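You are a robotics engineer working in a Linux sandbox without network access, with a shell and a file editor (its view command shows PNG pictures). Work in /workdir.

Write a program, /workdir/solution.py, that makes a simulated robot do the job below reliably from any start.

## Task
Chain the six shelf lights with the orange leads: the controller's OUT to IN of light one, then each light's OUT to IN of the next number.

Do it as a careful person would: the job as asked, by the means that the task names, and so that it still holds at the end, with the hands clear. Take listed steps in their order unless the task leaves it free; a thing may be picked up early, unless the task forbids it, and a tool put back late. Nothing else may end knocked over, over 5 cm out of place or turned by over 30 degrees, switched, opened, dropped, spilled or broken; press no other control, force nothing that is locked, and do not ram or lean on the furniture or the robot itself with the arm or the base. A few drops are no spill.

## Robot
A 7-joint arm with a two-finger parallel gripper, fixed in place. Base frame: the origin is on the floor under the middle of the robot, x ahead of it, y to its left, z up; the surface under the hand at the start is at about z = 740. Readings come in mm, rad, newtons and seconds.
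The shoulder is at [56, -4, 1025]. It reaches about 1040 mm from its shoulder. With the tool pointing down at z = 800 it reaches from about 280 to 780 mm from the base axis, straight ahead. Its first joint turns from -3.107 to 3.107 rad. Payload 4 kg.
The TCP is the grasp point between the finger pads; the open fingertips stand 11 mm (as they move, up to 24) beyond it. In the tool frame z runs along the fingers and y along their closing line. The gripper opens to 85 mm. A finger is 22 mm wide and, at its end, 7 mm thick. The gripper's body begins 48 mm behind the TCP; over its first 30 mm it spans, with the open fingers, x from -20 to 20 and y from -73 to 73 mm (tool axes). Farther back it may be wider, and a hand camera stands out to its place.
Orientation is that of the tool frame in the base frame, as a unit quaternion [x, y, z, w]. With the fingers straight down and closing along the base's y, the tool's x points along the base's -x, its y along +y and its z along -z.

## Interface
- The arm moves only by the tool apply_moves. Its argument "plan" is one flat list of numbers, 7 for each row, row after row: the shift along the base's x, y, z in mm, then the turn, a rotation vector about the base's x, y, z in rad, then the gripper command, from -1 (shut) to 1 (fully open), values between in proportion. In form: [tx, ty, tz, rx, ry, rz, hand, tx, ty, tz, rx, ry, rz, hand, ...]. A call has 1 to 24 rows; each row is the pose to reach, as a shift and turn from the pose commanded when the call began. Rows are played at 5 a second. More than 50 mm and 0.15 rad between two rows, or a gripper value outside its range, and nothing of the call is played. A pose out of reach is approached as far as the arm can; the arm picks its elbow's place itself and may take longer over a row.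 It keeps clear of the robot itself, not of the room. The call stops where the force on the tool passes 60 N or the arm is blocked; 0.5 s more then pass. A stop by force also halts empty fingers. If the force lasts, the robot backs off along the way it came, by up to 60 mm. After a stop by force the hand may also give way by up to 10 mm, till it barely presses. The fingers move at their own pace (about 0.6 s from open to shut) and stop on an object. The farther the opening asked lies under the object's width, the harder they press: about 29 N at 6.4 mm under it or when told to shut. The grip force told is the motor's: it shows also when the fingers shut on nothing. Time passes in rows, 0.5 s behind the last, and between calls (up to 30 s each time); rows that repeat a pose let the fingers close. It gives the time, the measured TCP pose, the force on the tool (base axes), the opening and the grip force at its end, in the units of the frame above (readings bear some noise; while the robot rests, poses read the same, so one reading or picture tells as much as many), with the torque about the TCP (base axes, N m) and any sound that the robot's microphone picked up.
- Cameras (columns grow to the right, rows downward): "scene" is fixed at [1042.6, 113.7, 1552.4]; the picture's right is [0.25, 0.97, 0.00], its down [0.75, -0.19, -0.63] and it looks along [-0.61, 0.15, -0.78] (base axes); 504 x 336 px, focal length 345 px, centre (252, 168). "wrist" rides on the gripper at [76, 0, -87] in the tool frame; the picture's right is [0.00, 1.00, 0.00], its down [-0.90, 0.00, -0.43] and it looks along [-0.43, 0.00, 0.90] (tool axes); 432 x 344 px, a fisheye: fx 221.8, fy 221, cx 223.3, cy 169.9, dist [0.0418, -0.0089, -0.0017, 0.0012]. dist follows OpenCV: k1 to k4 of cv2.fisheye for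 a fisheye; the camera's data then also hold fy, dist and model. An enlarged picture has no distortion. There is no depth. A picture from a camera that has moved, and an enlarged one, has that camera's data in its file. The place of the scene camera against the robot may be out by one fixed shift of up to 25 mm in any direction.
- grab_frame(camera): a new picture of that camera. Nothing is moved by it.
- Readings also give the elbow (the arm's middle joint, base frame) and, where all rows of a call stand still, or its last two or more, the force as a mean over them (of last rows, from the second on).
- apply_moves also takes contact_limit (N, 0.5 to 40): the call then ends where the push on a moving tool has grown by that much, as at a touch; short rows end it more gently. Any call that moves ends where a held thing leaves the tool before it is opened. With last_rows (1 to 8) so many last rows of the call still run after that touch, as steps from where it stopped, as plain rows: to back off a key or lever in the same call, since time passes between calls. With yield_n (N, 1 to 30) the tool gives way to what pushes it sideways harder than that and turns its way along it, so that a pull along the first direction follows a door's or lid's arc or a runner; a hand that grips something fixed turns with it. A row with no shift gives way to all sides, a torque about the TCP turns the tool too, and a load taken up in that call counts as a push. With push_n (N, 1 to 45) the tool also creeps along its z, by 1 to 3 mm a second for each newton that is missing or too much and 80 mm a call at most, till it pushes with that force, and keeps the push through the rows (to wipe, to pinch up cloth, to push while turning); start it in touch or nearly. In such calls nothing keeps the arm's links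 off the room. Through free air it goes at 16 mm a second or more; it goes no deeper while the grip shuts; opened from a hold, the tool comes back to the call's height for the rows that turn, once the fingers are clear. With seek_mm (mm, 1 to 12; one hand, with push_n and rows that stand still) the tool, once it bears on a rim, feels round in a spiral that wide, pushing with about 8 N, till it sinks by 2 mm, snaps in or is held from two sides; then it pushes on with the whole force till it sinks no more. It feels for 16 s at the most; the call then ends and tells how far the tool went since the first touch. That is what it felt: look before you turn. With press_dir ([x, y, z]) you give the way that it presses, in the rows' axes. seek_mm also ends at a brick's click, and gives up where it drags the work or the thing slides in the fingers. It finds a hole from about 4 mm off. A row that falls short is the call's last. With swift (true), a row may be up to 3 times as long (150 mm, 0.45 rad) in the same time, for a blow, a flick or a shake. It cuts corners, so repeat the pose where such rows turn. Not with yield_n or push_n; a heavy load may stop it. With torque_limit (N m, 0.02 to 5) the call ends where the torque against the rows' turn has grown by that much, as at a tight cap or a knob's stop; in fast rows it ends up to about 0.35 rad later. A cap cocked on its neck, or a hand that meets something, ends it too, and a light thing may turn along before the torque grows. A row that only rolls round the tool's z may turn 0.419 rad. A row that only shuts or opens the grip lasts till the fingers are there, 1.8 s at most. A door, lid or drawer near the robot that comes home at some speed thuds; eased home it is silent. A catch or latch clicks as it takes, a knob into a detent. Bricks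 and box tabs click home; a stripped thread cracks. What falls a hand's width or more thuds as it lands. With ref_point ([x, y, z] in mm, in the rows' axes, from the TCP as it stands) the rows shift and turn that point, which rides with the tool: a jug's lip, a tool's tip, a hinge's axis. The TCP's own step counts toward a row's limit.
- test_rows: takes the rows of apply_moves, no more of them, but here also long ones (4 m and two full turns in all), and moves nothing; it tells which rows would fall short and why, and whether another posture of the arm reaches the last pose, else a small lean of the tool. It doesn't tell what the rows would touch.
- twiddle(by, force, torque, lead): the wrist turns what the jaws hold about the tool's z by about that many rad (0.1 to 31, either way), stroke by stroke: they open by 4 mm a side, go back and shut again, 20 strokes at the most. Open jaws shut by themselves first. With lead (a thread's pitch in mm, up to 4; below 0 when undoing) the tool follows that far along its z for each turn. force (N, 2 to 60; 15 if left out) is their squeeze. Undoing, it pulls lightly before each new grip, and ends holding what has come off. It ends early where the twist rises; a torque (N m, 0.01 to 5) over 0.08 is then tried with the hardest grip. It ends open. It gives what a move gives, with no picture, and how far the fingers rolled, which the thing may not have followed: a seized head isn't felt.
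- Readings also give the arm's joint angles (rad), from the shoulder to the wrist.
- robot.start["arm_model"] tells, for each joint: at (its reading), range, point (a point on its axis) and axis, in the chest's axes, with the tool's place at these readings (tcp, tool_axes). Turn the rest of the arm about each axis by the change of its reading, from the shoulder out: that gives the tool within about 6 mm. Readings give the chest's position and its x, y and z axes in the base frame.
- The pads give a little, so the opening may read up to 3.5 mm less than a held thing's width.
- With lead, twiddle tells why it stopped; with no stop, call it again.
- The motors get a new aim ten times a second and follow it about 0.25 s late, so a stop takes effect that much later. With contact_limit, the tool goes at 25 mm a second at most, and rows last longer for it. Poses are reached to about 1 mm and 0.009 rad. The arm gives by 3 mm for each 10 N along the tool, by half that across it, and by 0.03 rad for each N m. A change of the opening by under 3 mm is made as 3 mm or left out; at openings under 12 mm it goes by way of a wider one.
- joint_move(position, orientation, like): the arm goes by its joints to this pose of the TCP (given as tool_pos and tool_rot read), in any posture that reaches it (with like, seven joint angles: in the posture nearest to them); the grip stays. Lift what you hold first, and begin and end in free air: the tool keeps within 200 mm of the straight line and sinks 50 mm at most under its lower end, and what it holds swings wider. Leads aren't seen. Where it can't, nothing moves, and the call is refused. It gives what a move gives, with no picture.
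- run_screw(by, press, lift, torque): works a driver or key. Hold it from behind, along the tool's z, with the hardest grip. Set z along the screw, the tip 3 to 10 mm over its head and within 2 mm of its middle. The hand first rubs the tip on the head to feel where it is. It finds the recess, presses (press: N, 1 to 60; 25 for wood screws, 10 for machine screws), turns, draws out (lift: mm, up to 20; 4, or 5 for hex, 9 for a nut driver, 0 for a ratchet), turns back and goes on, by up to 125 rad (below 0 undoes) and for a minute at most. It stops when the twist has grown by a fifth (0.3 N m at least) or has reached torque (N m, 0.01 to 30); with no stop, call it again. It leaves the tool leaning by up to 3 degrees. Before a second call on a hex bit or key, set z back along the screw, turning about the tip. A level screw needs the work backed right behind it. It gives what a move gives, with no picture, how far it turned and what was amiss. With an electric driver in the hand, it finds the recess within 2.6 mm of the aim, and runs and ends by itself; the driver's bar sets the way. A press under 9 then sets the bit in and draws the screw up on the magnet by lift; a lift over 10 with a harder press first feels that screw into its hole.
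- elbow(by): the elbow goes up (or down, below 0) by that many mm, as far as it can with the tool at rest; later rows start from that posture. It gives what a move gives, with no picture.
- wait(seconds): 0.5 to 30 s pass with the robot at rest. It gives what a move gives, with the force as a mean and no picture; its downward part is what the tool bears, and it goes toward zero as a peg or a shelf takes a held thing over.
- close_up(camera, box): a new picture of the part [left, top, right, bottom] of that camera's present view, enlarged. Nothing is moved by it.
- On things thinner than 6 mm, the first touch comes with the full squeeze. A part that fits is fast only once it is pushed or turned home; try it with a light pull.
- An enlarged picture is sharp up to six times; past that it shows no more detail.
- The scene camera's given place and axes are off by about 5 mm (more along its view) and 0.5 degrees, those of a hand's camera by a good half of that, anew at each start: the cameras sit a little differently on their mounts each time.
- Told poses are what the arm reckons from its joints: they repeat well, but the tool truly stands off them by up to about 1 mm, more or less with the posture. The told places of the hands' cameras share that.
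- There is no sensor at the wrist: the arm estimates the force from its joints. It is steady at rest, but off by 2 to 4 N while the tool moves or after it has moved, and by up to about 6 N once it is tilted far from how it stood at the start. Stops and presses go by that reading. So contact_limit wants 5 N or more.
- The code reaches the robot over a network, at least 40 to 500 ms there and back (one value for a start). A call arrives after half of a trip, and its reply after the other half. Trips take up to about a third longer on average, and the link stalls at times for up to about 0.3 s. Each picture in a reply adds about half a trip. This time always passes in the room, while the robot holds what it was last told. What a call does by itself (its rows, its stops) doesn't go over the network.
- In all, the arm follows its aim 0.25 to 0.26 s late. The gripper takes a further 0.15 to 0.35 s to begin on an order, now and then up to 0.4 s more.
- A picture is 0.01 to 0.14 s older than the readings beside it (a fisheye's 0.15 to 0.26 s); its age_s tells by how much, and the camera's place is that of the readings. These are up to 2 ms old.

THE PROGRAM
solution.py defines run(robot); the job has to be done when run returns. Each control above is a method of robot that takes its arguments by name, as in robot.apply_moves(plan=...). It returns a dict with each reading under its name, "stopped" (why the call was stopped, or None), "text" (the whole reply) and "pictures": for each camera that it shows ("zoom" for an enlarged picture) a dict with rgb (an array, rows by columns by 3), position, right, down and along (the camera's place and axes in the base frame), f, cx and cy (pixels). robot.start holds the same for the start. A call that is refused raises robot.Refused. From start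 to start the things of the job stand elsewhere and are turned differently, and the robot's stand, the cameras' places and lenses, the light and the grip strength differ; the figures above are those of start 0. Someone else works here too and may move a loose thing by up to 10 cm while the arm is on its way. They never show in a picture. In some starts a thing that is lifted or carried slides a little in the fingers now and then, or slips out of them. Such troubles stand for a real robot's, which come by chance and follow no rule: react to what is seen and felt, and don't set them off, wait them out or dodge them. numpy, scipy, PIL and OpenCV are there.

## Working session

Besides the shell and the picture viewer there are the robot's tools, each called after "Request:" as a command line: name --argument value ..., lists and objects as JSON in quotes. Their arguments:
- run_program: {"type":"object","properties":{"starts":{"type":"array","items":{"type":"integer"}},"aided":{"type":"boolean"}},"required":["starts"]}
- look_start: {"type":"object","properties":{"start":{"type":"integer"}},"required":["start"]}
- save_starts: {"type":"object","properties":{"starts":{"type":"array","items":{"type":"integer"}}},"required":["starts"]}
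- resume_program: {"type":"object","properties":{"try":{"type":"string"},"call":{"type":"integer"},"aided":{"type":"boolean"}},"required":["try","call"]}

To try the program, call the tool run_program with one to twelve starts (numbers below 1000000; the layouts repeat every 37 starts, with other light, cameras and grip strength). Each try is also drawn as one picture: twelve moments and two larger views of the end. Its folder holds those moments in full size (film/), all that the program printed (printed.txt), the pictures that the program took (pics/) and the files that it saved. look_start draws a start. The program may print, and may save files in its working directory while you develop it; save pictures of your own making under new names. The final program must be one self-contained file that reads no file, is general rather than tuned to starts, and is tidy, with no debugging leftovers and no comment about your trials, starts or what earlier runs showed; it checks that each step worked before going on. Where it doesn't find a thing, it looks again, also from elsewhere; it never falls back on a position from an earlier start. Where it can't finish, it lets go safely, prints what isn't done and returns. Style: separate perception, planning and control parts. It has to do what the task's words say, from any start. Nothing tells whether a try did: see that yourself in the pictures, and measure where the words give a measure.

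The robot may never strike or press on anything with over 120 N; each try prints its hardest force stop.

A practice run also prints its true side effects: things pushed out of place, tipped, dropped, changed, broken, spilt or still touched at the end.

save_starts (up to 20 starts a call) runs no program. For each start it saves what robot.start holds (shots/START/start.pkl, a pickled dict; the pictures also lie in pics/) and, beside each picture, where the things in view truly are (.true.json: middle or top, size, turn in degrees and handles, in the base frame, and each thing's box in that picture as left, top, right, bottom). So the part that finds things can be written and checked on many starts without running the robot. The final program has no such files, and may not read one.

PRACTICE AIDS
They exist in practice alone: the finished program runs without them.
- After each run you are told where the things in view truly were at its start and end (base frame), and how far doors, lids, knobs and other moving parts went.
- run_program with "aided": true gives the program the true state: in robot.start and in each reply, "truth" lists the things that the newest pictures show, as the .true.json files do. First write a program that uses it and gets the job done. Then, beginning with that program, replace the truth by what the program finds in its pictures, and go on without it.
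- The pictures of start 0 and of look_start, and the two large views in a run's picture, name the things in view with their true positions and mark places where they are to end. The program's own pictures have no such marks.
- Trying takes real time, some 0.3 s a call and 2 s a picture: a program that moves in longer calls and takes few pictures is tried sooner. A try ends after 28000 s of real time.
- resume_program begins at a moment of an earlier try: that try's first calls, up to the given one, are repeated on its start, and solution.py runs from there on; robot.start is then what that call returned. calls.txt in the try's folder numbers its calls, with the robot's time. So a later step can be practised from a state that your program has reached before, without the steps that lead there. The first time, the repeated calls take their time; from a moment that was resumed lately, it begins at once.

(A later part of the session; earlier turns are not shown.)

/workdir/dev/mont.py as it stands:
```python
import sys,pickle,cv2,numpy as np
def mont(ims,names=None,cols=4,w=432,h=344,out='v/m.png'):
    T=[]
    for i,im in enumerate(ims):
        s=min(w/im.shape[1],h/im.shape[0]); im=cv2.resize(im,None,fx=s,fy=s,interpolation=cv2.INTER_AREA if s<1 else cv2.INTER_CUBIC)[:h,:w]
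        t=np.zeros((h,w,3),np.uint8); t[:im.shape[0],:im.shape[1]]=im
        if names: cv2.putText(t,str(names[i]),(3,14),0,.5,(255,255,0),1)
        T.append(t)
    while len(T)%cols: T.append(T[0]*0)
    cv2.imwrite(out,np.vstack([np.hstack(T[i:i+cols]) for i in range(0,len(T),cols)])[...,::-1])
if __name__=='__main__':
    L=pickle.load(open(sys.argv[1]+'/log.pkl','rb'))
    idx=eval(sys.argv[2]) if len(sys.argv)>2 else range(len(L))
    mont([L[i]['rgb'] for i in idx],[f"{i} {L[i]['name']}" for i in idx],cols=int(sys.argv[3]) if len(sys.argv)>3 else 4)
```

```bash
cd /workdir && cat src/60_arm.py src/70_job.py
```

```text
# --------------------------------------------------------------------------
# Control: arm and camera
# --------------------------------------------------------------------------

def heard(sound, reply):
    return any(line.startswith("heard") and sound in line for line in reply["text"].splitlines())


class Arm:
    """Moves the tool along lists of poses and keeps the newest readings."""

    MAX_ROWS = 24

    def __init__(self, robot):
        self.robot = robot
        self.opening, self.pops = FULL_GAP, 0
        start = robot.start
        self.note(start, outward(np.array(start["tool_pos"])) + start["joint angles"][6])

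    def note(self, reply, azimuth_near):
        axes = Rotation.from_quat(reply["tool_rot"]).as_matrix()
        self.pose = Pose.from_axes(reply["tool_pos"], axes, azimuth_near)
        self.gap = reply["finger_gap"]
        self.pops += heard("pop", reply)
        return reply

    def rows(self, poses):
        rows, last = [], np.zeros(3)
        for pose in poses:
            short = Rotation.from_matrix(pose.axes @ self.pose.axes.T).as_rotvec()
            last = min(short, short - 2 * np.pi * unit(short), key=lambda w: norm(w - last))
            rows.append([*(pose.position - self.pose.position), *last, 2 * self.opening / FULL_GAP - 1])
        return np.round(rows, 4)

    def play(self, poses, **options):
        reply = self.robot.apply_moves(plan=self.rows(poses).ravel().tolist(), **options)
        return self.note(reply, (self.pose.azimuth + poses[-1].azimuth) / 2)

    def follow(self, poses, step=35.0, settle=0, **options):
        """Go through the poses; tell whether the last one was reached."""
        todo = densify([self.pose, *poses], step, 0.115) + [poses[-1]] * settle
        while todo:
            turns = norm(self.rows(todo[:self.MAX_ROWS])[:, 3:6])
            count = int(np.argmax(turns > 1.8)) or len(turns)
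            reply = self.play(todo[:count], **options)
            if reply["stopped"] or not self.is_at(todo[count - 1]):
                return False
            todo = todo[count:]
        return True

    def is_at(self, pose):
        angle = Rotation.from_matrix(pose.axes @ self.pose.axes.T).magnitude()
        return norm(pose.position - self.pose.position) < 8 and angle < 0.03

    def can_follow(self, poses):
        dense = densify([self.pose, *poses], 250, 0.4)
        while len(dense) > self.MAX_ROWS:
            states = np.array([np.r_[pose.position, 200 * pose.angles] for pose in [self.pose, *dense]])
            steps = norm(np.diff(states, axis=0))
            del dense[np.argmin(1.1 * (steps[1:] + steps[:-1]) - norm(states[2:] - states[:-2]))]
        try:
            return "would fall short" not in self.robot.test_rows(plan=self.rows(dense).ravel().tolist())["text"]
        except self.robot.Refused:
            return False

    def set_opening(self, opening):
        if opening != self.opening:
            self.opening = opening
            self.play([self.pose] * 2)

    def press_down(self, force):
        """Push straight down till the force is met, and ease off; give the robot's reply."""
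        rows = [self.pose.shifted(-UP * 1.7 * (i + 1)) for i in range(self.MAX_ROWS)]
        reply = self.play(rows, contact_limit=force)
        if not reply["stopped"]:
            self.play([self.pose.shifted(self.pose.position - rows[-1].position)] * 2)
        return reply

    def reposture(self, pose):
        """Go to a pose in free air by the joints, ending with the elbow up."""
        base = outward(pose.position)
        posture = [base, 0.6, 0.0, 1.4, 0.0, 1.1, float(np.clip(pose.azimuth - base, -3, 3))]
        try:
            reply = self.robot.joint_move(position=pose.position.tolist(), like=posture,
                                          orientation=Rotation.from_matrix(pose.axes).as_quat().tolist())
        except self.robot.Refused:
            return False
        self.note(reply, pose.azimuth)
        return self.is_at(pose)

    def travel(self, pose, settle=0):
        """Move the empty hand between poses that are high above the work."""
        if self.can_follow([pose]) and self.follow([pose], settle=settle):
            return True
        return self.reposture(pose) and self.follow([pose], settle=settle)


class HandCamera:
    """Takes enlarged pictures of chosen places with the camera on the hand."""

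    FREE_VIEW = np.array([[-1.0, -0.88], [1.0, 0.15]])

    def __init__(self, arm):
        self.arm = arm
        self.lens = arm.robot.grab_frame(camera="wrist")["pictures"]["wrist"]
        self.mount, self.white = np.zeros(6), np.ones(3)
        told = View(self.lens)
        self.place, self.axes = arm.pose.to_tool(told.position), arm.pose.axes.T @ told.axes

    def slopes(self, points):
        local = (self.arm.pose.to_tool(points) - self.place) @ self.axes - self.mount[:3]
        return local[..., :2] / np.maximum(local[..., 2:], 1.0)

    def square(self, middle, half):
        corners = fisheye_pixels(self.lens, middle + half * np.array([[-1, -1], [1, -1], [-1, 1], [1, 1]]))
        xs, ys = np.sort(np.clip(corners, 0, self.lens["rgb"].shape[1::-1]), axis=0).T
        box = [int(xs[1]), int(ys[1]), int(np.ceil(xs[2])), int(np.ceil(ys[2]))]
        return self.arm.robot.close_up(camera="wrist", box=box)["pictures"]["zoom"]

    def detail(self, point, radius):
        """A view of what lies within a radius of a point, fingers and all."""
        depth = (self.arm.pose.to_tool(point) - self.place) @ self.axes[:, 2]
        return View(self.square(self.slopes(point), radius / depth), self.mount, self.white, (self.arm.pose, self.arm.gap))

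    def cover(self, points):
        """A view of the given points, as far as the open fingers leave them free."""
        slopes = self.slopes(points)
        low, high = np.clip([slopes.min(axis=0), slopes.max(axis=0)], *self.FREE_VIEW)
        width, height = np.maximum(high - low, 0.2)
        count = 2 if width > max(0.9, 1.2 * height) else 1
        half = max(width / count + 0.04, height) / 2
        middle = (low + high) / 2
        shifts = (np.arange(count) - (count - 1) / 2) * width / count
        picture = stitch([self.square(middle + [shift, 0], half) for shift in shifts])
        last_row = int(picture["cy"] + picture["f"] * self.FREE_VIEW[1, 1])
        return View({**picture, "rgb": picture["rgb"][:max(last_row, 8)]}, self.mount, self.white)

    def tour(self, poses, points):
        """Views of the given points from each of the poses that can be reached."""
        self.arm.opening = FULL_GAP
        return [self.cover(points) for pose in poses if self.arm.travel(pose, settle=2)]


class SceneCamera:
    """Takes enlarged pictures of chosen places with the fixed camera."""

    def __init__(self, arm):
        self.arm = arm
        self.mount, self.white = np.zeros(6), np.ones(3)
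        self.whole = self.overview()

    def overview(self):
        return View(self.arm.robot.grab_frame(camera="scene")["pictures"]["scene"], self.mount, self.white)

    def cover(self, points):
        pixels = View(self.whole.picture, self.mount).project(points)[0]
        size = np.array(self.whole.rgb.shape[1::-1])
        low = np.clip(np.floor(pixels.min(axis=0)), 0, size - 24)
        high = np.clip(np.ceil(pixels.max(axis=0)), low + 24, size)
        picture = self.arm.robot.close_up(camera="scene", box=[int(v) for v in (*low, *high)])["pictures"]["zoom"]
        return View(picture, self.mount, self.white, (self.arm.pose, self.arm.gap))


# --------------------------------------------------------------------------
# Control: handling a plug
# --------------------------------------------------------------------------

class Hand:
    """Takes plugs, carries them and pushes them home."""

    FREE_HEIGHT = 235.0

    def __init__(self, arm, camera, board):
        self.arm, self.camera, self.board = arm, camera, board

    def above(self, pose):
        height = max(pose.position[2], self.board.table + self.FREE_HEIGHT)
        return drawn_in(Pose(level(pose.position) + UP * height, pose.azimuth, np.clip(pose.tilt, -25 * DEG, 25 * DEG)))

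    @property
    def holds_plug(self):
        return self.arm.opening == 0 and abs(self.arm.gap - GRIP_GAP) < 2.5

    def get_ready(self, plan):
        """Go to above the plug, in a posture from which the whole plan can be followed."""
        arm, hover = self.arm, drawn_in(plan.grip.backed(APPROACH), 5)
        course = [hover, plan.grip.pose, *plan.way, plan.way[-1].shifted(-UP * (HOVER + PIN_LENGTH))]
        arm.opening = FULL_GAP / 2
        if arm.travel(self.above(hover)) and arm.can_follow(course):
            return True
        return arm.reposture(self.above(hover)) and arm.can_follow(course)

    def aimed(self, grip):
        """The grip, corrected by a look at the plug from close by."""
        sighting = Sighting([self.camera.detail(grip.plug.centre, 45)], self.board)
        seen = sighting.refined([grip.plug], hold=(0.1, 0.1, 10, 1000, 1000, 30))[0]
        shift = seen.centre - grip.plug.centre
        if norm(shift) > 6 or seen.misfit > 1.2 or seen.direction @ grip.plug.direction < np.cos(14 * DEG):
            raise StepFailed("the plug is not where it was seen")
        return replace(grip, plug=Plug(seen.centre, grip.plug.axes), pose=grip.pose.shifted(shift))

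    def take(self, grip):
        """Close the fingers on a plug; give its place in the tool frame."""
        arm = self.arm
        if not arm.follow([drawn_in(grip.backed(APPROACH), 5)], step=25, settle=3):
            raise StepFailed("the way to the plug is blocked")
        grip = self.aimed(grip)
        arm.set_opening(grip.gap)
        arm.follow([grip.backed(25)], step=15)
        arm.follow([grip.pose], step=5, settle=1, contact_limit=8)
        if norm(arm.pose.position - grip.pose.position) > 5:
            raise StepFailed("the fingers do not get round the plug")
        held = replace(grip, pose=arm.pose).held
        arm.set_opening(0)
        if not self.holds_plug:
            raise StepFailed("the fingers did not close on the plug's body")
        return held

    def carry(self, way):
        arrived = self.arm.follow(way, step=14, settle=3)
        if not self.holds_plug:
            raise StepFailed("the plug slipped out of the fingers")
        if not arrived:
            raise StepFailed("the plug's way is blocked")

    def measured(self, held):
        return held

    def push_home(self, held, socket):
        """Push the held plug into a socket; tell whether it snapped in."""
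        arm = self.arm
        start = plugging_pose(self.measured(held), socket + 2 * UP, arm.pose.azimuth)

        def entered():
            return start.position[2] - arm.pose.position[2] > 5 and norm(level(start.position - arm.pose.position)) < 10

        arm.follow([start], step=5, settle=1, contact_limit=8)
        if heard("snap", arm.press_down(24)):
            return True
        if not entered():
            arm.follow([start], step=5, settle=1)
            if heard("snap", arm.play([arm.pose] * 3, push_n=18, seek_mm=8, press_dir=[0, 0, -1])):
                return True
        if not entered() or not self.holds_plug:
            raise StepFailed("the plug does not find its socket")
        return heard("snap", arm.press_down(38))

    def put_back(self, plan):
        """Take a plug that is still held back along its way, to where it was picked up."""
        arm = self.arm
        course = densify([plan.grip.pose, *plan.way], 30, 0.3)
        passed = np.argmin([norm(pose.position - arm.pose.position) + 100 * norm(pose.angles - arm.pose.angles) for pose in course])
        if arm.opening == 0 and arm.gap > 1.5 and norm(arm.pose.position - plan.grip.pose.position) > 12:
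            if arm.follow(course[passed::-1], step=14) and self.board.distance_beside(plan.grip.plug.centre) > 0:
                arm.follow([plan.grip.pose.shifted(4 * UP)], step=5, contact_limit=8)

    def let_go(self):
        """Open the fingers and draw them out from among the cords."""
        arm = self.arm
        if arm.opening < OPEN_GAPS[1]:
            arm.set_opening(OPEN_GAPS[1])
        if arm.pose.position[2] < self.board.table + self.FREE_HEIGHT - 10:
            back = drawn_in(arm.pose.shifted(45 * unit(UP - 2 * arm.pose.axes[:, 2])), 0)
            arm.follow([back], step=12)
            arm.follow([self.above(back.shifted(-50 * back.axes[:, 2]))], step=20)


# --------------------------------------------------------------------------
# Control: looking about
# --------------------------------------------------------------------------

class Lookout:
    """Moves the cameras so as to find the board and to keep track of the leads."""

    def __init__(self, arm):
        self.arm = arm
        self.camera, self.scene = HandCamera(arm), SceneCamera(arm)
        self.board = self.bench = self.table = None
        self.phases = itertools.count(0.0, 2.4)
        self.table_views, self.lying = [], np.zeros((0, 3))

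    def find_board(self):
        middle = rough_board_place(self.scene.overview())
        if middle is None:
            raise StepFailed("the board is not in view")
        middle = np.mean(find_lenses(self.scene.cover(ring(middle, 380)), middle) or [middle], axis=0)
        poses = viewpoints(middle, middle[2] + 315, 6, 24 * DEG, next(self.phases), 100 * DEG)
        pictures = [view.picture for view in self.camera.tour(poses, ring(middle, 215))]
        self.camera.mount, holes = calibrate(pictures, middle)
        views = [View(picture, self.camera.mount) for picture in pictures]
        self.board = read_board(views, holes)
        self.bench, self.camera.white = Bench(self.board), white_of(views, self.board)

    def step_aside(self):
        """Take the arm out of the scene camera's view of the work."""
        out = outward(self.board.middle)
        side = out + 35 * DEG * np.sign(wrap(out - outward(self.scene.whole.position)))
        self.arm.travel(Pose(level(SHOULDER) + 340 * heading(side) + UP * (self.board.table + 330), side))

    def look(self, points, count=4):
        """Look at some points from several sides, and learn what lies there."""
        middle = (points.min(axis=0) + points.max(axis=0)) / 2
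        height = self.board.table + np.clip(2.0 * norm(points - middle).max() + 60, 340, 440)
        around = (points[:, None] + ring(np.zeros(3), 45, 6)).reshape(-1, 3)
        views = self.camera.tour(viewpoints(middle, height, count, 22 * DEG, next(self.phases)), around)
        if len(views) >= 2:
            self.bench.update(Sighting(views, self.board))
        return views

    def look_at_sockets(self, numbers, radius=60.0):
        sockets = self.board.sockets[numbers]
        self.look(np.vstack([sockets, *(ring(socket + 50 * UP, radius, 6) for socket in sockets)]))

    def look_round(self, place, radius):
        self.look(np.vstack([ring(level(place) + UP * self.board.table, radius), level(place) + UP * (self.board.top + 70)]), 5)

    def look_at_board(self):
        for half in np.array_split(np.argsort(self.board.local(self.board.sockets)[:, 0]), 2):
            self.look_at_sockets(half, 30)

    def survey(self):
        """Look closely wherever the scene camera shows orange that is no part of a known lead."""
        board, bench = self.board, self.bench
        self.step_aside()
        picture = self.scene.cover(board.corners(0) + UP * TOP_HEIGHT).picture
        if self.table is None:
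            self.scene.mount = fit_scene_mount(picture, board)
            self.scene.white = white_of([View(picture, self.scene.mount)], board)
        scene = View(picture, self.scene.mount)
        spots = np.concatenate([orange_spots(self.scene.cover(ring(corner, 260)), board) for corner in board.corners(10)])
        visits = np.zeros(len(spots))
        for _ in range(8):
            known = scene.on_level(scene.project(points_of(bench.leads))[0], board.table + BODY_HALF)
            open_spots = (nearest_distance(spots, known) > 25) & (visits < 2)
            if len(bench.leads) >= len(board.links) or open_spots.sum() < 10:
                break
            patch = biggest_patch(spots[open_spots])
            near = nearest_distance(spots, patch) < 20
            again = int(visits[near].min())
            self.table_views += self.look(np.vstack([patch, ring(patch.mean(axis=0), 170 * again)]), 3 + again)
            visits += near
        self.map_table()

    def search(self):
        """Look at the board and all round it with the hand camera, till a loose lead is found."""
        corners = self.board.corners(70)
        for place in [self.board.middle, *(corners + np.roll(corners, 1, axis=0)) / 2, *corners]:
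            if not self.bench.loose:
                self.look_round(place, 200)
        self.map_table()

    def map_table(self):
        points = points_of(self.bench.loose)
        self.lying = np.vstack([self.lying, points[np.abs(points[:, 2] - self.board.table - 4) < 6]])
        self.table = Table(self.table_views[:16], self.board, self.lying)


# --------------------------------------------------------------------------
# Control: the job
# --------------------------------------------------------------------------

class Job:
    """Joins the links of the chain one after the other, going by what the cameras show."""

    MOST_STEPS = 30

    def __init__(self, arm, lookout):
        self.arm, self.lookout, self.board, self.bench = arm, lookout, lookout.board, lookout.bench
        self.hand = Hand(arm, lookout.camera, self.board)
        self.snapped = set()
        self.tried, self.vain_looks = [], 0
        self.surveyed = False

    def is_done(self, link):
        return self.bench.is_joined(link) and {2 * link, 2 * link + 1} <= self.snapped

    @property
    def open_links(self):
        return [link for link in range(len(self.board.links)) if not self.is_done(link)]

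    def choose(self, *choices):
        """The best plan.  Each choice is a surcharge and its plans, which are made only if they
        may win.  Plans cost more the more they are like those that have been tried before."""
        def alike(a, b):
            return norm(a.position - b.position) < 15 and norm(a.angles - b.angles) < 20 * DEG

        def repetition(plan):
            return sum(3 * alike(plan.grip.pose, old.grip.pose) + 1.5 * alike(plan.way[-1], old.way[-1])
                       + 3 * (plan.socket is None and old.socket is None) for old in self.tried)

        best = []
        for surcharge, plans in choices:
            if not best or best[0][0] > surcharge + 2:
                best = cheapest(best + [(surcharge + plan.cost + repetition(plan), plan) for plan in plans], 1)
        return best[0][1] if best else None

    def carry_out(self, plan):
        """Move a plug as planned and look at the result."""
        hand, plug = self.hand, plan.grip.plug
        self.tried.append(plan)
        if not hand.get_ready(plan):
            raise StepFailed("the arm cannot follow the plan")
        drawn_from, pops = self.bench.socket_of(plug), self.arm.pops
        anchors = [p.centre for lead in self.bench.leads if plug in lead.plugs for p in lead.plugs
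                   if p is not plug and self.bench.socket_of(p) is not None]
        self.bench.forget(plug)
        self.snapped.discard(drawn_from)
        try:
            held = hand.take(plan.grip)
            hand.carry(plan.way)
            if plan.socket is not None and hand.push_home(held, self.board.sockets[plan.socket]):
                self.snapped.add(plan.socket)
                self.bench.standing[plan.socket] = Plug(seated_plug(self.board.sockets[plan.socket]).centre, held.in_base(self.arm.pose).axes)
        except StepFailed:
            hand.put_back(plan)
            place = plan.grip.held.in_base(self.arm.pose).centre
            hand.let_go()
            self.lookout.look_round(place, 150)
            self.surveyed = False
            raise
        hand.let_go()
        ends = np.array([*anchors, held.in_base(plan.way[-1]).centre])
        if plan.lay is None:
            self.lookout.look_at_sockets([plan.socket, plan.socket ^ 1])
        elif plan.socket is None and not anchors:
            self.lookout.look(plan.lay.point(np.array([0, -CORD_LENGTH - 50])))
        else:
            self.lookout.look(np.vstack([ends, ends[0] + 60 * UP, ring(plan.lay.centre, 45), ring((ends[0] + plan.lay.centre) / 2, 60)]))
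        if self.arm.pops > pops + (drawn_from is not None):
            self.check_seats()

    def check_seats(self):
        """Look at all sockets; a plug that is gone or stands proud of the others no longer counts as snapped in."""
        self.lookout.look_at_board()
        heights = {number: plug.centre[2] for number, plug in enumerate(self.bench.standing) if plug}
        self.snapped &= {number for number, height in heights.items() if height < np.median(list(heights.values())) + 3}

    def begin_link(self, link, planner):
        bench = self.bench
        if not self.surveyed and len(bench.leads) < len(self.board.links):
            self.surveyed = True
            return self.lookout.survey()
        leads = [way for lead in bench.loose for way in (lead, lead.reversed())]
        strays = [Lead((plug, plug), plug.point(np.array([TAIL_END]))) for plug in bench.strays]
        plan = self.choose((0, planner.opening(link, leads)), (planner.FETCHING, planner.fetching(leads)),
                           (planner.FETCHING, planner.opening(link, strays)), (2 * planner.FETCHING, planner.fetching(strays)))
        if plan is None:
            bench.leads = [lead for lead in bench.leads if lead not in bench.loose]
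            self.lookout.survey()
            self.lookout.search()
        return plan

    def finish_link(self, link, planner, filled):
        bench = self.bench
        anchor = max(filled, key=lambda number: bench.lead_from(number) is not None)
        lead = bench.lead_from(anchor)
        if lead is None and self.vain_looks < 3:
            self.vain_looks += 1
            return self.lookout.look_round(self.board.sockets[filled].mean(axis=0), (270 - 50 * self.vain_looks) / len(filled))
        if lead is None:
            plug = bench.standing[anchor]
            if len(filled) == 2 and nearest_distance(self.board.sockets[filled], body_points(bench.strays)).min() > CORD_LENGTH:
                return bench.leads.append(Lead(tuple(bench.standing[n] for n in filled), np.linspace(*self.board.sockets[filled], 20) + 90 * UP))
            return self.choose((0, planner.fetching([Lead((plug, plug), plug.point(np.array([TAIL_END])))])))
        if len(filled) == 2:
            return self.choose((0, planner.fetching([lead])))
        plan = self.choose((0, planner.closing(anchor)), (planner.RELAYING, planner.relaying(anchor)),
                           (planner.UNPLUGGING, planner.opening(link, [lead])))
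        if plan is None:
            bench.forget(lead.plugs[1])
        return plan

    def advance(self, link):
        """Do the next thing toward joining a link: a look, or one move of a plug."""
        planner = Planner(self.bench, self.lookout.table)
        filled = [number for number in (2 * link, 2 * link + 1) if self.bench.standing[number]]
        unsure = [number for number in filled if number not in self.snapped]
        if unsure:
            plan = self.choose((0, planner.reseating(unsure[0])))
        else:
            plan = self.finish_link(link, planner, filled) if filled else self.begin_link(link, planner)
        if plan and plan.grip.plug.blur > Bench.SHARP and self.vain_looks < 5:
            self.vain_looks += 1
            leads = [lead for lead in self.bench.leads if plan.grip.plug in lead.plugs]
            self.lookout.look(np.vstack([points_of(leads), ring(plan.grip.plug.centre, 30)]))
        elif plan:
            self.vain_looks = 0
            self.carry_out(plan)

    def work(self):
        steps = [0] * len(self.board.links)
        while self.open_links and steps[self.open_links[0]] < self.MOST_STEPS:
            link = self.open_links[0]
            steps[link] += 1
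            try:
                self.advance(link)
            except StepFailed as failure:
                print(f"Lead to light {link + 1}: {failure}; trying again.")
            if self.is_done(link):
                self.tried = []
            if not self.open_links:
                self.check_seats()


def run(robot):
    arm = Arm(robot)
    lookout = Lookout(arm)
    lookout.find_board()
    job = Job(arm, lookout)
    try:
        job.work()
    finally:
        job.hand.let_go()
    for link in job.open_links:
        print(f"Not done: the lead from {f'light {link}' if link else 'the controller'} to light {link + 1}.")
```

```bash
cd /workdir && cat src/30_board.py; cat dev/hooks.py dev/build.sh dev/ed.py dev/util.py
```

```text
# --------------------------------------------------------------------------
# Perception: the board
# --------------------------------------------------------------------------

def warmth(rgb):
    return (rgb[..., 0] - rgb[..., 2]) / (rgb[..., 0] + rgb[..., 2] + 20)


def redness(rgb):
    return (rgb[..., 0] - rgb[..., 1]) / (rgb[..., 0] + rgb[..., 1] + 20)


def rough_board_place(view):
    """Where orange and blue crowd together in the scene picture, or None."""
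    grid = plan_grid(UP * (SURFACE_GUESS + TOP_HEIGHT / 2), heading(0), 1100, 1100, 2.5)
    rgb = view.colours(grid)

    def density(mask, reach):
        return ndimage.gaussian_filter(cv2.resize(mask.astype(np.float32), (110, 110), interpolation=cv2.INTER_AREA), reach / 20)

    orange = (redness(rgb) > 0.15) & (warmth(rgb) > 0.33)
    blue = (warmth(rgb) < -0.12) & (rgb[..., 2] > 1.15 * rgb[..., 1])
    score = density(orange, 130) * np.sqrt(density(blue, 110))
    if score.max() < 1e-4:
        return None
    row, column = np.unravel_index(score.argmax(), score.shape)
    return grid[8 * row + 4, 8 * column + 4] + UP * TOP_HEIGHT / 2


def round_blobs(mask, smallest, largest):
    """Column, row and diameter of the round blobs in a mask."""
    count, labels, stats, _ = cv2.connectedComponentsWithStats(mask.astype(np.uint8), connectivity=4)
    for label in range(1, count):
        x, y, width, height, area = stats[label]
        diameter = 2 * np.sqrt(area / np.pi)
        if smallest <= diameter <= largest and max(width, height) < 1.5 * diameter:
            rows, columns = np.nonzero(labels[y:y + height, x:x + width] == label)
            spreads = np.linalg.eigvalsh(np.cov(columns, rows))
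            if spreads[1] < 1.7 * spreads[0] and spreads.sum() < 1.12 * diameter ** 2 / 8:
                yield x + columns.mean(), y + rows.mean(), diameter


def ring_colour(view, middle, radius):
    return np.median(view.colours(ring(middle, radius, 24)[None])[0], axis=0)


def find_lenses(view, middle, half=420):
    """The amber lenses of the lights: warm discs on pale housings."""
    grid = plan_grid(middle, heading(0), half, half, 1.0)
    warm = cv2.GaussianBlur(warmth(view.colours(grid)), (0, 0), 1.0)
    lenses = []
    for threshold in (0.35, 0.25, 0.45, 0.15):
        for x, y, _ in round_blobs(ndimage.binary_fill_holes(warm > threshold), 0.78 * LENS_DIAMETER, 1.3 * LENS_DIAMETER):
            point = grid_point(grid, x, y)
            around = ring_colour(view, point, 0.8 * LENS_DIAMETER)
            pale = abs(warmth(around)) < 0.15 and around[2] > 1.4 * ring_colour(view, point, 5)[2]
            if pale and nearest_distance(point, lenses) > LENS_DIAMETER:
                lenses.append(point)
    return lenses


def find_holes(view, middle, half=290, pitch=0.5):
    """Pixels of the sockets: small dark discs on a pale ground."""
    grid = plan_grid(middle, heading(0), half, half, pitch)
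    grey = cv2.GaussianBlur(view.colours(grid).min(axis=2), (0, 0), 0.4 / pitch)
    ground = cv2.morphologyEx(grey, cv2.MORPH_CLOSE, disc(13 / pitch))
    depth = ground - grey
    deepest = cv2.dilate(depth, disc(7 / pitch))
    mask = (depth > 0.45 * deepest) & (deepest > 0.14 * ground) & (ground > 0.45 * np.percentile(ground, 99.5))
    holes = [grid_point(grid, x, y) for x, y, _ in round_blobs(filled_spots(mask, pitch), 6 / pitch, 11.8 / pitch)]
    holes = [h for h in holes if abs(warmth(ring_colour(view, h, 2))) < 0.25
             and ring_colour(view, h, 1.5).sum() < 0.88 * ring_colour(view, h, 8).sum()]
    return view.project(np.reshape(holes, (-1, 3)))[0]


def filled_spots(mask, pitch):
    """Close the bright line that a socket's metal rim draws inside of its dark spot."""
    return cv2.morphologyEx(mask.astype(np.uint8), cv2.MORPH_CLOSE, disc(2.5 / pitch))


def clusters(points, reach):
    """Index lists of points that lie together."""
    groups = []
    for i, point in enumerate(points):
        group = next((g for g in groups if norm(points[g].mean(axis=0) - point) < reach), None)
        if group is None:
            groups.append([i])
        else:
            group.append(i)
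    return groups


def calibrate(pictures, middle):
    """Fit the hand camera's mount and the sockets' places to several views of the board.
    The arm may stand a little off in each view; the spacing of a light's sockets gives the scale."""
    views = [View(p) for p in pictures]
    sightings = [(k, pixel) for k, view in enumerate(views) for pixel in find_holes(view, middle)]
    places = np.array([views[k].on_level(pixel, middle[2]) for k, pixel in sightings])
    groups = [g for g in clusters(places, 13) if len(g) >= 2]
    if len(groups) < 8:
        raise StepFailed("too few sockets are in view")
    seen = [(n, *sightings[i]) for n, group in enumerate(groups) for i in group]
    hole, shot = np.array([(n, k) for n, k, _ in seen]).T
    eyes, axes = np.array([views[k].position for k in shot]), np.array([views[k].axes for k in shot])
    local_rays = np.array([views[k].rays(pixel) @ views[k].axes for _, k, pixel in seen])
    spreads = np.r_[[2.0] * 3, [0.004] * 3, np.tile([0.3] * 3 + [0.0008] * 3, len(views))]

    def holes_of(x):
        return np.column_stack([x[len(spreads):-1].reshape(-1, 2), np.full(len(groups), x[-1])])

    def misses(x):
        own = x[6:len(spreads)].reshape(-1, 6)[shot]
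        rays = np.einsum("nij,nj->ni", turn(own[:, 3:]) @ axes @ turn(x[3:6]), local_rays)
        return np.cross(holes_of(x)[hole] - eyes - own[:, :3] - axes @ x[:3], rays)

    def spacings(x):
        return pdist(holes_of(x)) - SOCKET_SPACING

    def errors(x):
        return np.r_[misses(x)[trusted].ravel() / noise, x[:len(spreads)] / spreads, spacings(x)[paired] / 0.15]

    guess = np.r_[0 * spreads, np.ravel([places[g].mean(axis=0)[:2] for g in groups]), middle[2]]
    trusted, paired = np.ones(len(seen), bool), []
    for noise in (0.4, 0.15, 0.07):
        guess = least_squares(errors, guess, loss="soft_l1", f_scale=1.5, x_scale="jac", ftol=1e-4).x
        trusted, paired = norm(misses(guess)) < 0.5 + 2 * noise, np.abs(spacings(guess)) < 1.5
    support = np.bincount(hole[trusted], minlength=len(groups))
    return guess[:6], holes_of(guess)[support >= 2]


def ink(views, middle, right, half_width, half_height):
    """The print on a level patch, from 0 (ground) to 1, averaged over the views that show it."""
    grid = plan_grid(middle, right, half_width, half_height, 0.5)
    patches = []
    for view in views:
        grey = view.colours(grid).mean(axis=2)
        darkest, ground = np.percentile(grey, [3, 70])
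        if grey.min() > 3 and darkest < 0.9 * ground:
            patches.append((view.project(middle)[1], np.clip((ground - grey) / (ground - darkest), 0, 1)))
    if not patches:
        raise StepFailed("a label cannot be read")
    return np.mean([patch for _, patch in sorted(patches, key=lambda p: p[0])[:3]], axis=0)


def glyph(patch):
    """A patch's biggest mark, cut out at the size of the digit patterns."""
    labels, count = ndimage.label(patch > 0.45)
    rows, columns = ndimage.find_objects(labels)[np.bincount(labels.ravel())[1:].argmax()]
    height = rows.stop - rows.start
    middle = ((columns.start + columns.stop - 1) / 2, (rows.start + rows.stop - 1) / 2)
    cut = cv2.getRectSubPix(patch.astype(np.float32), (round(height * 7 / 11), height), middle)
    return cv2.resize(cut, (7, 11), interpolation=cv2.INTER_AREA)


DIGIT_ROWS = [
    "0015820 0378730 0378730 0047760 1688861 0278730",
    "0179930 1898981 1798981 0069970 1898861 0798981",
    "0279930 2982893 1872793 0188970 1872110 1981682",
    "0018930 3971793 0112792 0385970 1886630 2981120",
    "0008930 0222982 0007971 0583970 1898971 2985630",
    "0008930 0005960 0006971 0762970 1542792 2998981",
    "0008930 0039710 0111892 2852970 0110793 2982893",
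    "0008930 0288200 2861793 3965982 2751793 2981793",
    "0008930 0795110 2972792 4999994 3972782 2982892",
    "0008930 2999882 1798971 1224981 2898971 0798981",
    "0006820 2788872 0378730 0002760 0378730 0278730",
]
DIGITS = np.array([[[int(c) for c in word] for word in row.split()] for row in DIGIT_ROWS]).transpose(1, 0, 2)


class Board:
    """The lights and the controller.  `inputs` and `outputs` hold the sockets
    by the light's number; the controller's is output 0."""

    def __init__(self, lenses, right, inputs, outputs):
        self.lenses, self.inputs, self.outputs = np.array(lenses), inputs, outputs
        self.middle = self.lenses.mean(axis=0)
        self.axes = np.column_stack([right, np.cross(UP, right), UP])
        self.top = self.middle[2]
        self.table = self.top - TOP_HEIGHT
        housings = [self.local(lens) + [[-56, -40, -TOP_HEIGHT], [56, 14, 0]] for lens in lenses]
        housings.append(self.local(outputs[0]) + [[-26, -28, -TOP_HEIGHT], [128, 38, 0]])
        corners = np.concatenate(housings)
        plate = np.array([corners.min(axis=0) - [12, 17, 0], corners.max(axis=0) + [15, 9, PLATE_HEIGHT - TOP_HEIGHT]])
        self.boxes = np.array([plate, *housings])

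    def local(self, points):
        return (points - self.middle) @ self.axes

    def clearance(self, points):
        """Distance of points from the board and the table."""
        local = self.local(points)
        distance = points[..., 2] - self.table
        for low, high in self.boxes:
            distance = np.minimum(distance, box_distance(local - (low + high) / 2, (high - low) / 2))
        return distance

    def sight(self, eye, rays):
        """How far rays go before they meet the board."""
        return first_hit(self.local(eye), rays @ self.axes, self.boxes)

    def distance_beside(self, points):
        """How far points lie outside of the board's outline."""
        low, high = self.boxes[0, :, :2]
        return box_distance(self.local(points)[..., :2] - (low + high) / 2, (high - low) / 2)

    def corners(self, margin):
        """The corners of the board's outline, widened by a margin, on the table."""
        (left, near), (right, far) = self.boxes[0, :, :2] + [[-margin], [margin]]
        return self.middle + np.array([[left, near, -TOP_HEIGHT], [right, near, -TOP_HEIGHT],
                                       [right, far, -TOP_HEIGHT], [left, far, -TOP_HEIGHT]]) @ self.axes.T

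    @property
    def sockets(self):
        return np.concatenate(self.links)

    @property
    def links(self):
        """The pairs of sockets that are to be joined, in their order."""
        return [(self.outputs[n - 1], self.inputs[n]) for n in sorted(self.inputs)]


def read_board(views, holes):
    """Tell the sockets apart by the numbers and words that are printed beside them."""
    seen = np.array([lens for view in views for lens in find_lenses(view, holes.mean(axis=0) + 2 * UP, 300)])
    lenses = [np.median(seen[group], axis=0) - 2 * UP for group in clusters(seen, 12)]
    beside = [np.flatnonzero(np.abs(norm(holes - lens) - SOCKET_SPACING / 2 - 1) < 5) for lens in lenses]
    lights = [(lens, holes[near]) for lens, near in zip(lenses, beside) if len(near)]
    whole = [(lens, pair) for lens, pair in lights if len(pair) == 2]
    if len(lights) != len(DIGITS) or not whole:
        raise StepFailed("not all six lights are in view")
    roughly = np.cross(sum(lens - pair.mean(axis=0) for lens, pair in whole), UP)
    right = unit(sum((a - b) * np.sign((a - b) @ roughly) for _, (a, b) in whole))
    away = np.cross(UP, right)

    marks = [glyph(ink(views, lens - 25 * away, right, 12, 13)).ravel() for lens, _ in lights]
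    likeness = np.corrcoef(marks, DIGITS.reshape(len(DIGITS), -1))[:len(marks), len(marks):]
    order, digits = linear_sum_assignment(-likeness)
    if likeness[order, digits].min() < 0.6:
        raise StepFailed("a light's number cannot be read")

    def word_width(place):
        return np.ptp(np.flatnonzero(ink(views, place - 31 * away, right, 16, 6).max(axis=0) > 0.55))

    inputs, outputs = {}, {}
    for (lens, sockets), digit in zip(lights, digits):
        out_side = max((-right, right), key=lambda side: word_width(lens + side * SOCKET_SPACING / 2))
        for socket in sockets:
            (outputs if (socket - lens) @ out_side > 0 else inputs)[digit + 1] = socket

    def darkness_around(hole):
        shades = [[ring_colour(view, hole, radius).sum() for radius in (8, 17)] for view in views]
        return np.median([1 - outer / inner for inner, outer in shades if min(inner, outer) > 0] or [0])

    apart = [hole for hole in holes if nearest_distance(hole, [lens for lens, _ in lights]) > 50]
    if apart and darkness_around(max(apart, key=darkness_around)) > 0.35:
        outputs[0] = max(apart, key=darkness_around)
    if not all(n + 1 in inputs and n in outputs for n in range(len(DIGITS))):
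        raise StepFailed("not all sockets are in view")
    return Board([lens for lens, _ in lights], right, inputs, outputs)


def white_of(views, board):
    """The camera's colour cast, taken from the lights' pale housings."""
    shades = np.array([ring_colour(view, socket, 9) for view in views for socket in board.inputs.values()])
    shades = shades[shades.min(axis=1) > 20]
    return np.median(shades / shades.mean(axis=1, keepdims=True), axis=0)


def fit_scene_mount(picture, board):
    """The scene camera's true shift and turn, from where it sees the lenses and the sockets."""
    def fit(mount, pixels, known, reach):
        distances, nearest = cKDTree(known).query(View(picture, mount).on_level(pixels, known[0, 2]))
        points, pixels = known[nearest[distances < reach]], pixels[distances < reach]
        if len(points) < 3:
            return mount
        camera = {**picture, "rgb": picture["rgb"][:1, :1]}
        return least_squares(lambda x: np.r_[(View(camera, x).project(points)[0] - pixels).ravel(), x[:3] / 40, x[3:] * 45],
                             mount, loss="soft_l1", x_scale="jac").x

    told = View(picture)
    lenses = told.project(np.reshape(find_lenses(told, board.middle + 2 * UP, 300), (-1, 3)))[0]
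    mount = fit(np.zeros(6), lenses, board.lenses + 2 * UP, 45)
    return fit(mount, find_holes(View(picture, mount), board.middle), board.sockets, 4)


class Table:
    """Where there is bare table round the board, told by its colour."""

    PITCH = 5.0

    def __init__(self, views, board, lying):
        """`lying` are points of things that are known to lie on the table."""
        self.board = board
        grid = plan_grid(board.middle - UP * TOP_HEIGHT, board.axes[:, 0], 700, 700, self.PITCH)
        self.corner = grid[0, 0]
        certain = np.zeros(grid.shape[:2], np.uint8)
        hull = cv2.convexHull(np.rint(self.cells(np.vstack([lying, board.corners(0)]))).astype(np.int32))
        cv2.fillConvexPoly(certain, hull, 1)
        sample = (certain > 0) & (board.distance_beside(grid) > 25)
        votes = np.zeros(certain.shape)
        for view in views:
            rgb = view.colours(grid)
            seen = rgb.min(axis=2) > 0
            if np.sum(seen & sample) > 200:
                tint = np.dstack([cv2.medianBlur(warmth(rgb), 5), 1.5 * cv2.medianBlur(redness(rgb), 5)])
                alike = norm(tint - np.median(tint[seen & sample], axis=0)) < 0.04
                votes += np.where(alike | ndimage.binary_dilation(redness(rgb) > 0.1, iterations=2), 1, -1) * seen
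        near = ndimage.distance_transform_edt(certain == 0) * self.PITCH < 130
        bare = ndimage.binary_fill_holes(ndimage.binary_dilation(certain, iterations=2) | (near & (votes > 0)))
        labels = ndimage.label(ndimage.binary_opening(bare, iterations=3))[0]
        self.depth = ndimage.distance_transform_edt(labels == labels[certain > 0].max()) * self.PITCH

    def cells(self, points):
        return ((points - self.corner) @ self.board.axes)[..., :2] * [1, -1] / self.PITCH

    def margin(self, points):
        """How far points lie inside of the table's known part."""
        return ndimage.map_coordinates(self.depth, np.atleast_2d(self.cells(points)).T[::-1], order=1)




# ---------------- dev hooks ----------------
import pickle as _pk, time as _tm, traceback as _tb
np.set_printoptions(precision=1,suppress=True,linewidth=220)
_D={'n':0,'truth':[],'t':0,'log':[],'job':None,'sum':[]}
_STD=('mean force','stops so far','time','tool_pos','tool_rot','ft_force','moment','finger_gap','finger_force','joint angles','elbow','chest position','chest axes',"joints allow a turn about the tool's z of")
def _log(*a):
    s=' '.join(str(round(float(x),2)) if isinstance(x,(float,np.floating)) else str(x) for x in a); _D['log'].append(f"[{_D['t']:.0f}] {s}")
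    open('log.txt','a').write(_D['log'][-1]+'\n')
class _Proxy:
    def __init__(s,r): s._r=r; s.start=r.start; s.Refused=r.Refused
    def __getattr__(s,name):
        f=getattr(s._r,name)
        def g(**k):
            try: r=f(**k)
            except s.Refused as e: _log('  refused',name,str(e)[:150]); raise
            _D['t']=r.get('time',_D['t']) or _D['t']
            for p in r.get('pictures',{}).values(): p['truth']=r.get('truth') or []; _D['truth']=p['truth']
            if name in('apply_moves','joint_move'):
                ex=[l for l in r['text'].split('\n') if l.split(':')[0] not in _STD and l]
                if ex or r['stopped'] or name=='joint_move' or 'push_n' in k: _log('  ',name,{a:b for a,b in k.items() if a in('push_n','seek_mm','contact_limit')},r['tool_pos'],'F',r['ft_force'],'gap',r['finger_gap'],str(ex or r['stopped']).replace('; the commanded pose is now the measured one','').split(': the force on the tool changed')[0][:200])
            if name=='test_rows' and 'would fall short' in r['text']: _log('   test:',r['text'][:200].replace('\n',' '))
            return r
        return g
def _pv(v): return dict(picture=v.picture,hand=v.hand and (v.hand[0].position,v.hand[0].angles,v.hand[1]))
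def _pp(p): return p and (p.centre,p.axes,p.misfit)
def _bench(b): return dict(standing=[_pp(p) for p in b.standing],leads=[([_pp(p) for p in l.plugs],l.cord,l.doubt) for l in b.leads],strays=[_pp(p) for p in b.strays])
def _save(kind,**k):
    j=_D['job'].lookout; b=j.board; _D['n']+=1
    _pk.dump(dict(k,board=(b.lenses,b.axes[:,0],b.inputs,b.outputs),cam=(j.camera.mount,j.camera.white),scn=(j.scene.mount,j.scene.white),table=j.table and (j.table.corner,j.table.depth.astype(np.float32))),open(f"{_D['n']:03d}_{kind}.pkl",'wb')); return _D['n']
def _uv(p): b=_D['job'].board; return np.rint((p-b.inputs[2])@b.axes+[0,0,TOP_HEIGHT]).astype(int)
def _ang(a): return round((a-bearing(_D['job'].board.axes[:,1]))/DEG)
def _tp(p,T):
    T=[t for t in T if t['name']=='orange plug']
    if not T: return None
    t=min(T,key=lambda t:norm(np.array(t['centre'])-p.centre))
    return t if norm(np.array(t['centre'])-p.centre)<20 else None
def _cmp(p,T):
    t=_tp(p,T)
    return f"err {p.centre-t['centre']} tilt {np.arccos(abs(p.direction[2]))/DEG:.0f}/{t.get('tilt')}" if t else '-'
def _wrap(cls,name,before=None,after=None):
    f=getattr(cls,name)
    def g(s,*a,**k):
        c=before(s,*a,**k) if before else None
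        r=f(s,*a,**k)
        if after: after(s,r,c,*a,**k)
        return r
    setattr(cls,name,g)
def _upd(s,r,c,sg):
    n=_save('look',views=[_pv(v) for v in sg.views],before=c,after=_bench(s))
    nm=lambda p: s.socket_of(p) if s.socket_of(p) is not None else tuple(_uv(p.centre).tolist())
    _log('look',n,len(sg.views),''.join('x' if p else '.' for p in s.standing),' '.join(f"{nm(l.plugs[0])}-{nm(l.plugs[1])}:{l.doubt:.0f}" for l in s.leads).replace(', ',','),'strays',[nm(p) for p in s.strays])
_wrap(Bench,'update',lambda s,sg:_bench(s),_upd)
def _rdy(s,plan):
    g=plan.grip; _log('plan cost',plan.cost,'grip',_uv(g.plug.centre),'pitch',round(-np.arcsin(g.plug.direction[2])/DEG),'c',g.cost,'slant',round(g.slant/DEG),'az',_ang(g.pose.azimuth),'roll',round(g.pose.roll/DEG),'->',plan.socket,'az',_ang(plan.way[-1].azimuth),'top',round(max(p.position[2] for p in plan.way)),'spot',plan.lay and (_uv(plan.lay.centre)[:2].tolist(),_ang(bearing(plan.lay.direction))))
_wrap(Hand,'get_ready',_rdy)
_det=HandCamera.detail
def _detail(s,*a): v=_det(s,*a); _D['detail']=v; return v
HandCamera.detail=_detail
_aim=Hand.aimed
def _aimed(s,g):
    try: r=_aim(s,g)
    finally: n=_save('aim',view=_pv(_D['detail']),plug=_pp(g.plug))
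    _log(' aim',n,r.plug.centre-g.plug.centre,_cmp(r.plug,_D['truth'])); return r
Hand.aimed=_aimed
def _meas(s,r,c,held):
    p=held.in_base(s.arm.pose); a=s.camera.detail(p.centre,36)
    n=_save('held',wrist=_pv(a),held=_pp(held)); t=_tp(p,a.picture['truth'])
    _log(' held',n,held.centre,round(np.arcsin(held.direction[0])/DEG),'est',r.centre,round(np.arcsin(r.direction[0])/DEG),'true',t and (s.arm.pose.to_tool(np.array(t['centre'])),t.get('tilt')),'gap',s.arm.gap)
_wrap(Hand,'measured',None,_meas)
_init=Job.__init__
def _ji(s,*r): _D['job']=s; _init(s,*r)
Job.__init__=_ji
_sf=StepFailed.__init__
def _sfi(s,*a): _sf(s,*a); _log('FAIL',*a); _D['sum'].append(f"{_D['t']:.0f}:{a[0][4:24]}")
StepFailed.__init__=_sfi
_run=run
_print=print
def print(*a): _print(*a) if 'trying again' not in str(a[0]) else 0
def run(robot):
    t0=_tm.time()
    try: _run(_Proxy(robot))
    except Exception: open('trace.txt','w').write(_tb.format_exc()); print(_tb.format_exc()[-60:])
    j=_D['job']
    print('real',round(_tm.time()-t0),'sim',_D['t'],j and j.open_links,_D['sum'][:8])
    if j: j.lookout.step_aside(); cv2.imwrite('end.png',j.lookout.scene.cover(ring(j.board.middle,300)).picture['rgb'][...,::-1])
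#!/bin/bash
cd /workdir
if [ "$1" = final ]; then cat src/*.py > solution.py; else cat src/*.py dev/hooks.py $1 > solution.py; fi
cat src/*.py > dev/sol.py
python3 -c "import ast;ast.parse(open('solution.py').read())"
def sub(f,*pairs):
    s=open(f).read()
    for a,b in pairs:
        assert s.count(a)==1,(f,a,s.count(a)); s=s.replace(a,b)
    open(f,'w').write(s)
def cut(f,a,b,new):
    s=open(f).read(); i=s.index(a); j=s.index(b,i) if b else len(s); open(f,'w').write(s[:i]+new+s[j:])
import sys,pickle,json,time,glob; sys.path.insert(0,'/workdir/dev')
from sol import *
from mont import mont
np.set_printoptions(precision=1,suppress=True,linewidth=200)
def true_plugs(T): return [t for t in T if t['name']=='orange plug']
def cmp(p,T):
    T=true_plugs(T)
    if not T: return 'no truth'
    t=min(T,key=lambda t:norm(np.array(t['centre'])-p.centre)); e=p.centre-t['centre']
    if norm(e)>15: return 'NONE'
    return f"err {e} along {e@p.direction:.1f} dyaw {(bearing(p.direction)/DEG-t['yaw']+45)%90-45:.0f} tilt {np.arccos(abs(p.direction[2]))/DEG:.0f}/{t.get('tilt')}"
def draw(v,plugs=(),leads=(),cloud=None,k=2):
    im=cv2.resize(np.clip(v.rgb,0,255).astype(np.uint8),None,fx=k,fy=k,interpolation=cv2.INTER_CUBIC)
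    P=lambda x:np.round((v.project(np.array(x))[0]+.5)*k-.5).astype(np.int32)
    if cloud is not None:
        for q in P(cloud): cv2.circle(im,tuple(map(int,q)),0,(255,255,255))
    for n,l in enumerate(leads): cv2.polylines(im,[P(l.cord)],False,[(0,255,0),(0,255,255),(255,0,255),(0,0,255),(255,255,255),(255,255,0)][n%6])
    for p in plugs:
        for z in (BODY_FRONT,BODY_REAR): cv2.polylines(im,[P(p.centre+np.array([[6,6,z],[6,-6,z],[-6,-6,z],[-6,6,z]])@p.axes.T)],True,(0,0,255))
        cv2.polylines(im,[P(p.point(np.array([0,22.])))],False,(0,255,0)); cv2.putText(im,f'{p.misfit:.2f}',tuple(map(int,P(p.centre)+12)),0,.6,(255,255,255),1)
    return im
def uview(d,cam):
    h=d['hand']; return View(d['picture'],*cam,h and (Pose(h[0],*h[1]),h[2]))
def ubench(d,board):
    b=Bench(board); P=lambda p:p and Plug(*p)
    b.standing=[P(p) for p in d['standing']]; b.strays=[P(p) for p in d['strays']]; b.leads=[Lead(tuple(map(P,ps)),c,x) for ps,c,x in d['leads']]; return b
def load(run,start,n):
    d=pickle.load(open(glob.glob(f'/workdir/runs/{run:03d}_start{start}/{n:03d}_*.pkl')[0],'rb')); d['board']=Board(*d['board'])
    if d['table']: t=Table.__new__(Table); t.board=d['board']; t.corner,t.depth=d['table']; d['table']=t
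    if 'views' in d: d['views']=[uview(v,d['cam']) for v in d['views']]; d['before']=ubench(d['before'],d['board']); d['after']=ubench(d['after'],d['board'])
    return d
def zooms(run,start):
    G=[]
    for f in sorted(glob.glob(f'/workdir/runs/{run:03d}_start{start}/pics/*zoom.json')):
        p={k:(np.array(v) if isinstance(v,list) else v) for k,v in json.load(open(f)).items()}; p['rgb']=cv2.imread(f[:-4]+'png')[...,::-1]
        if G and norm(G[-1][0]['position']-p['position'])<.5 and p['position'][2]<1300: G[-1].append(p)
        else: G.append([p])
    return [stitch(g) for g in G]
def calpics(run,start):
    Z=zooms(run,start); n=[i for i,p in enumerate(Z) if p['position'][2]>1300]; return Z[0],Z[1:n[1]]
```

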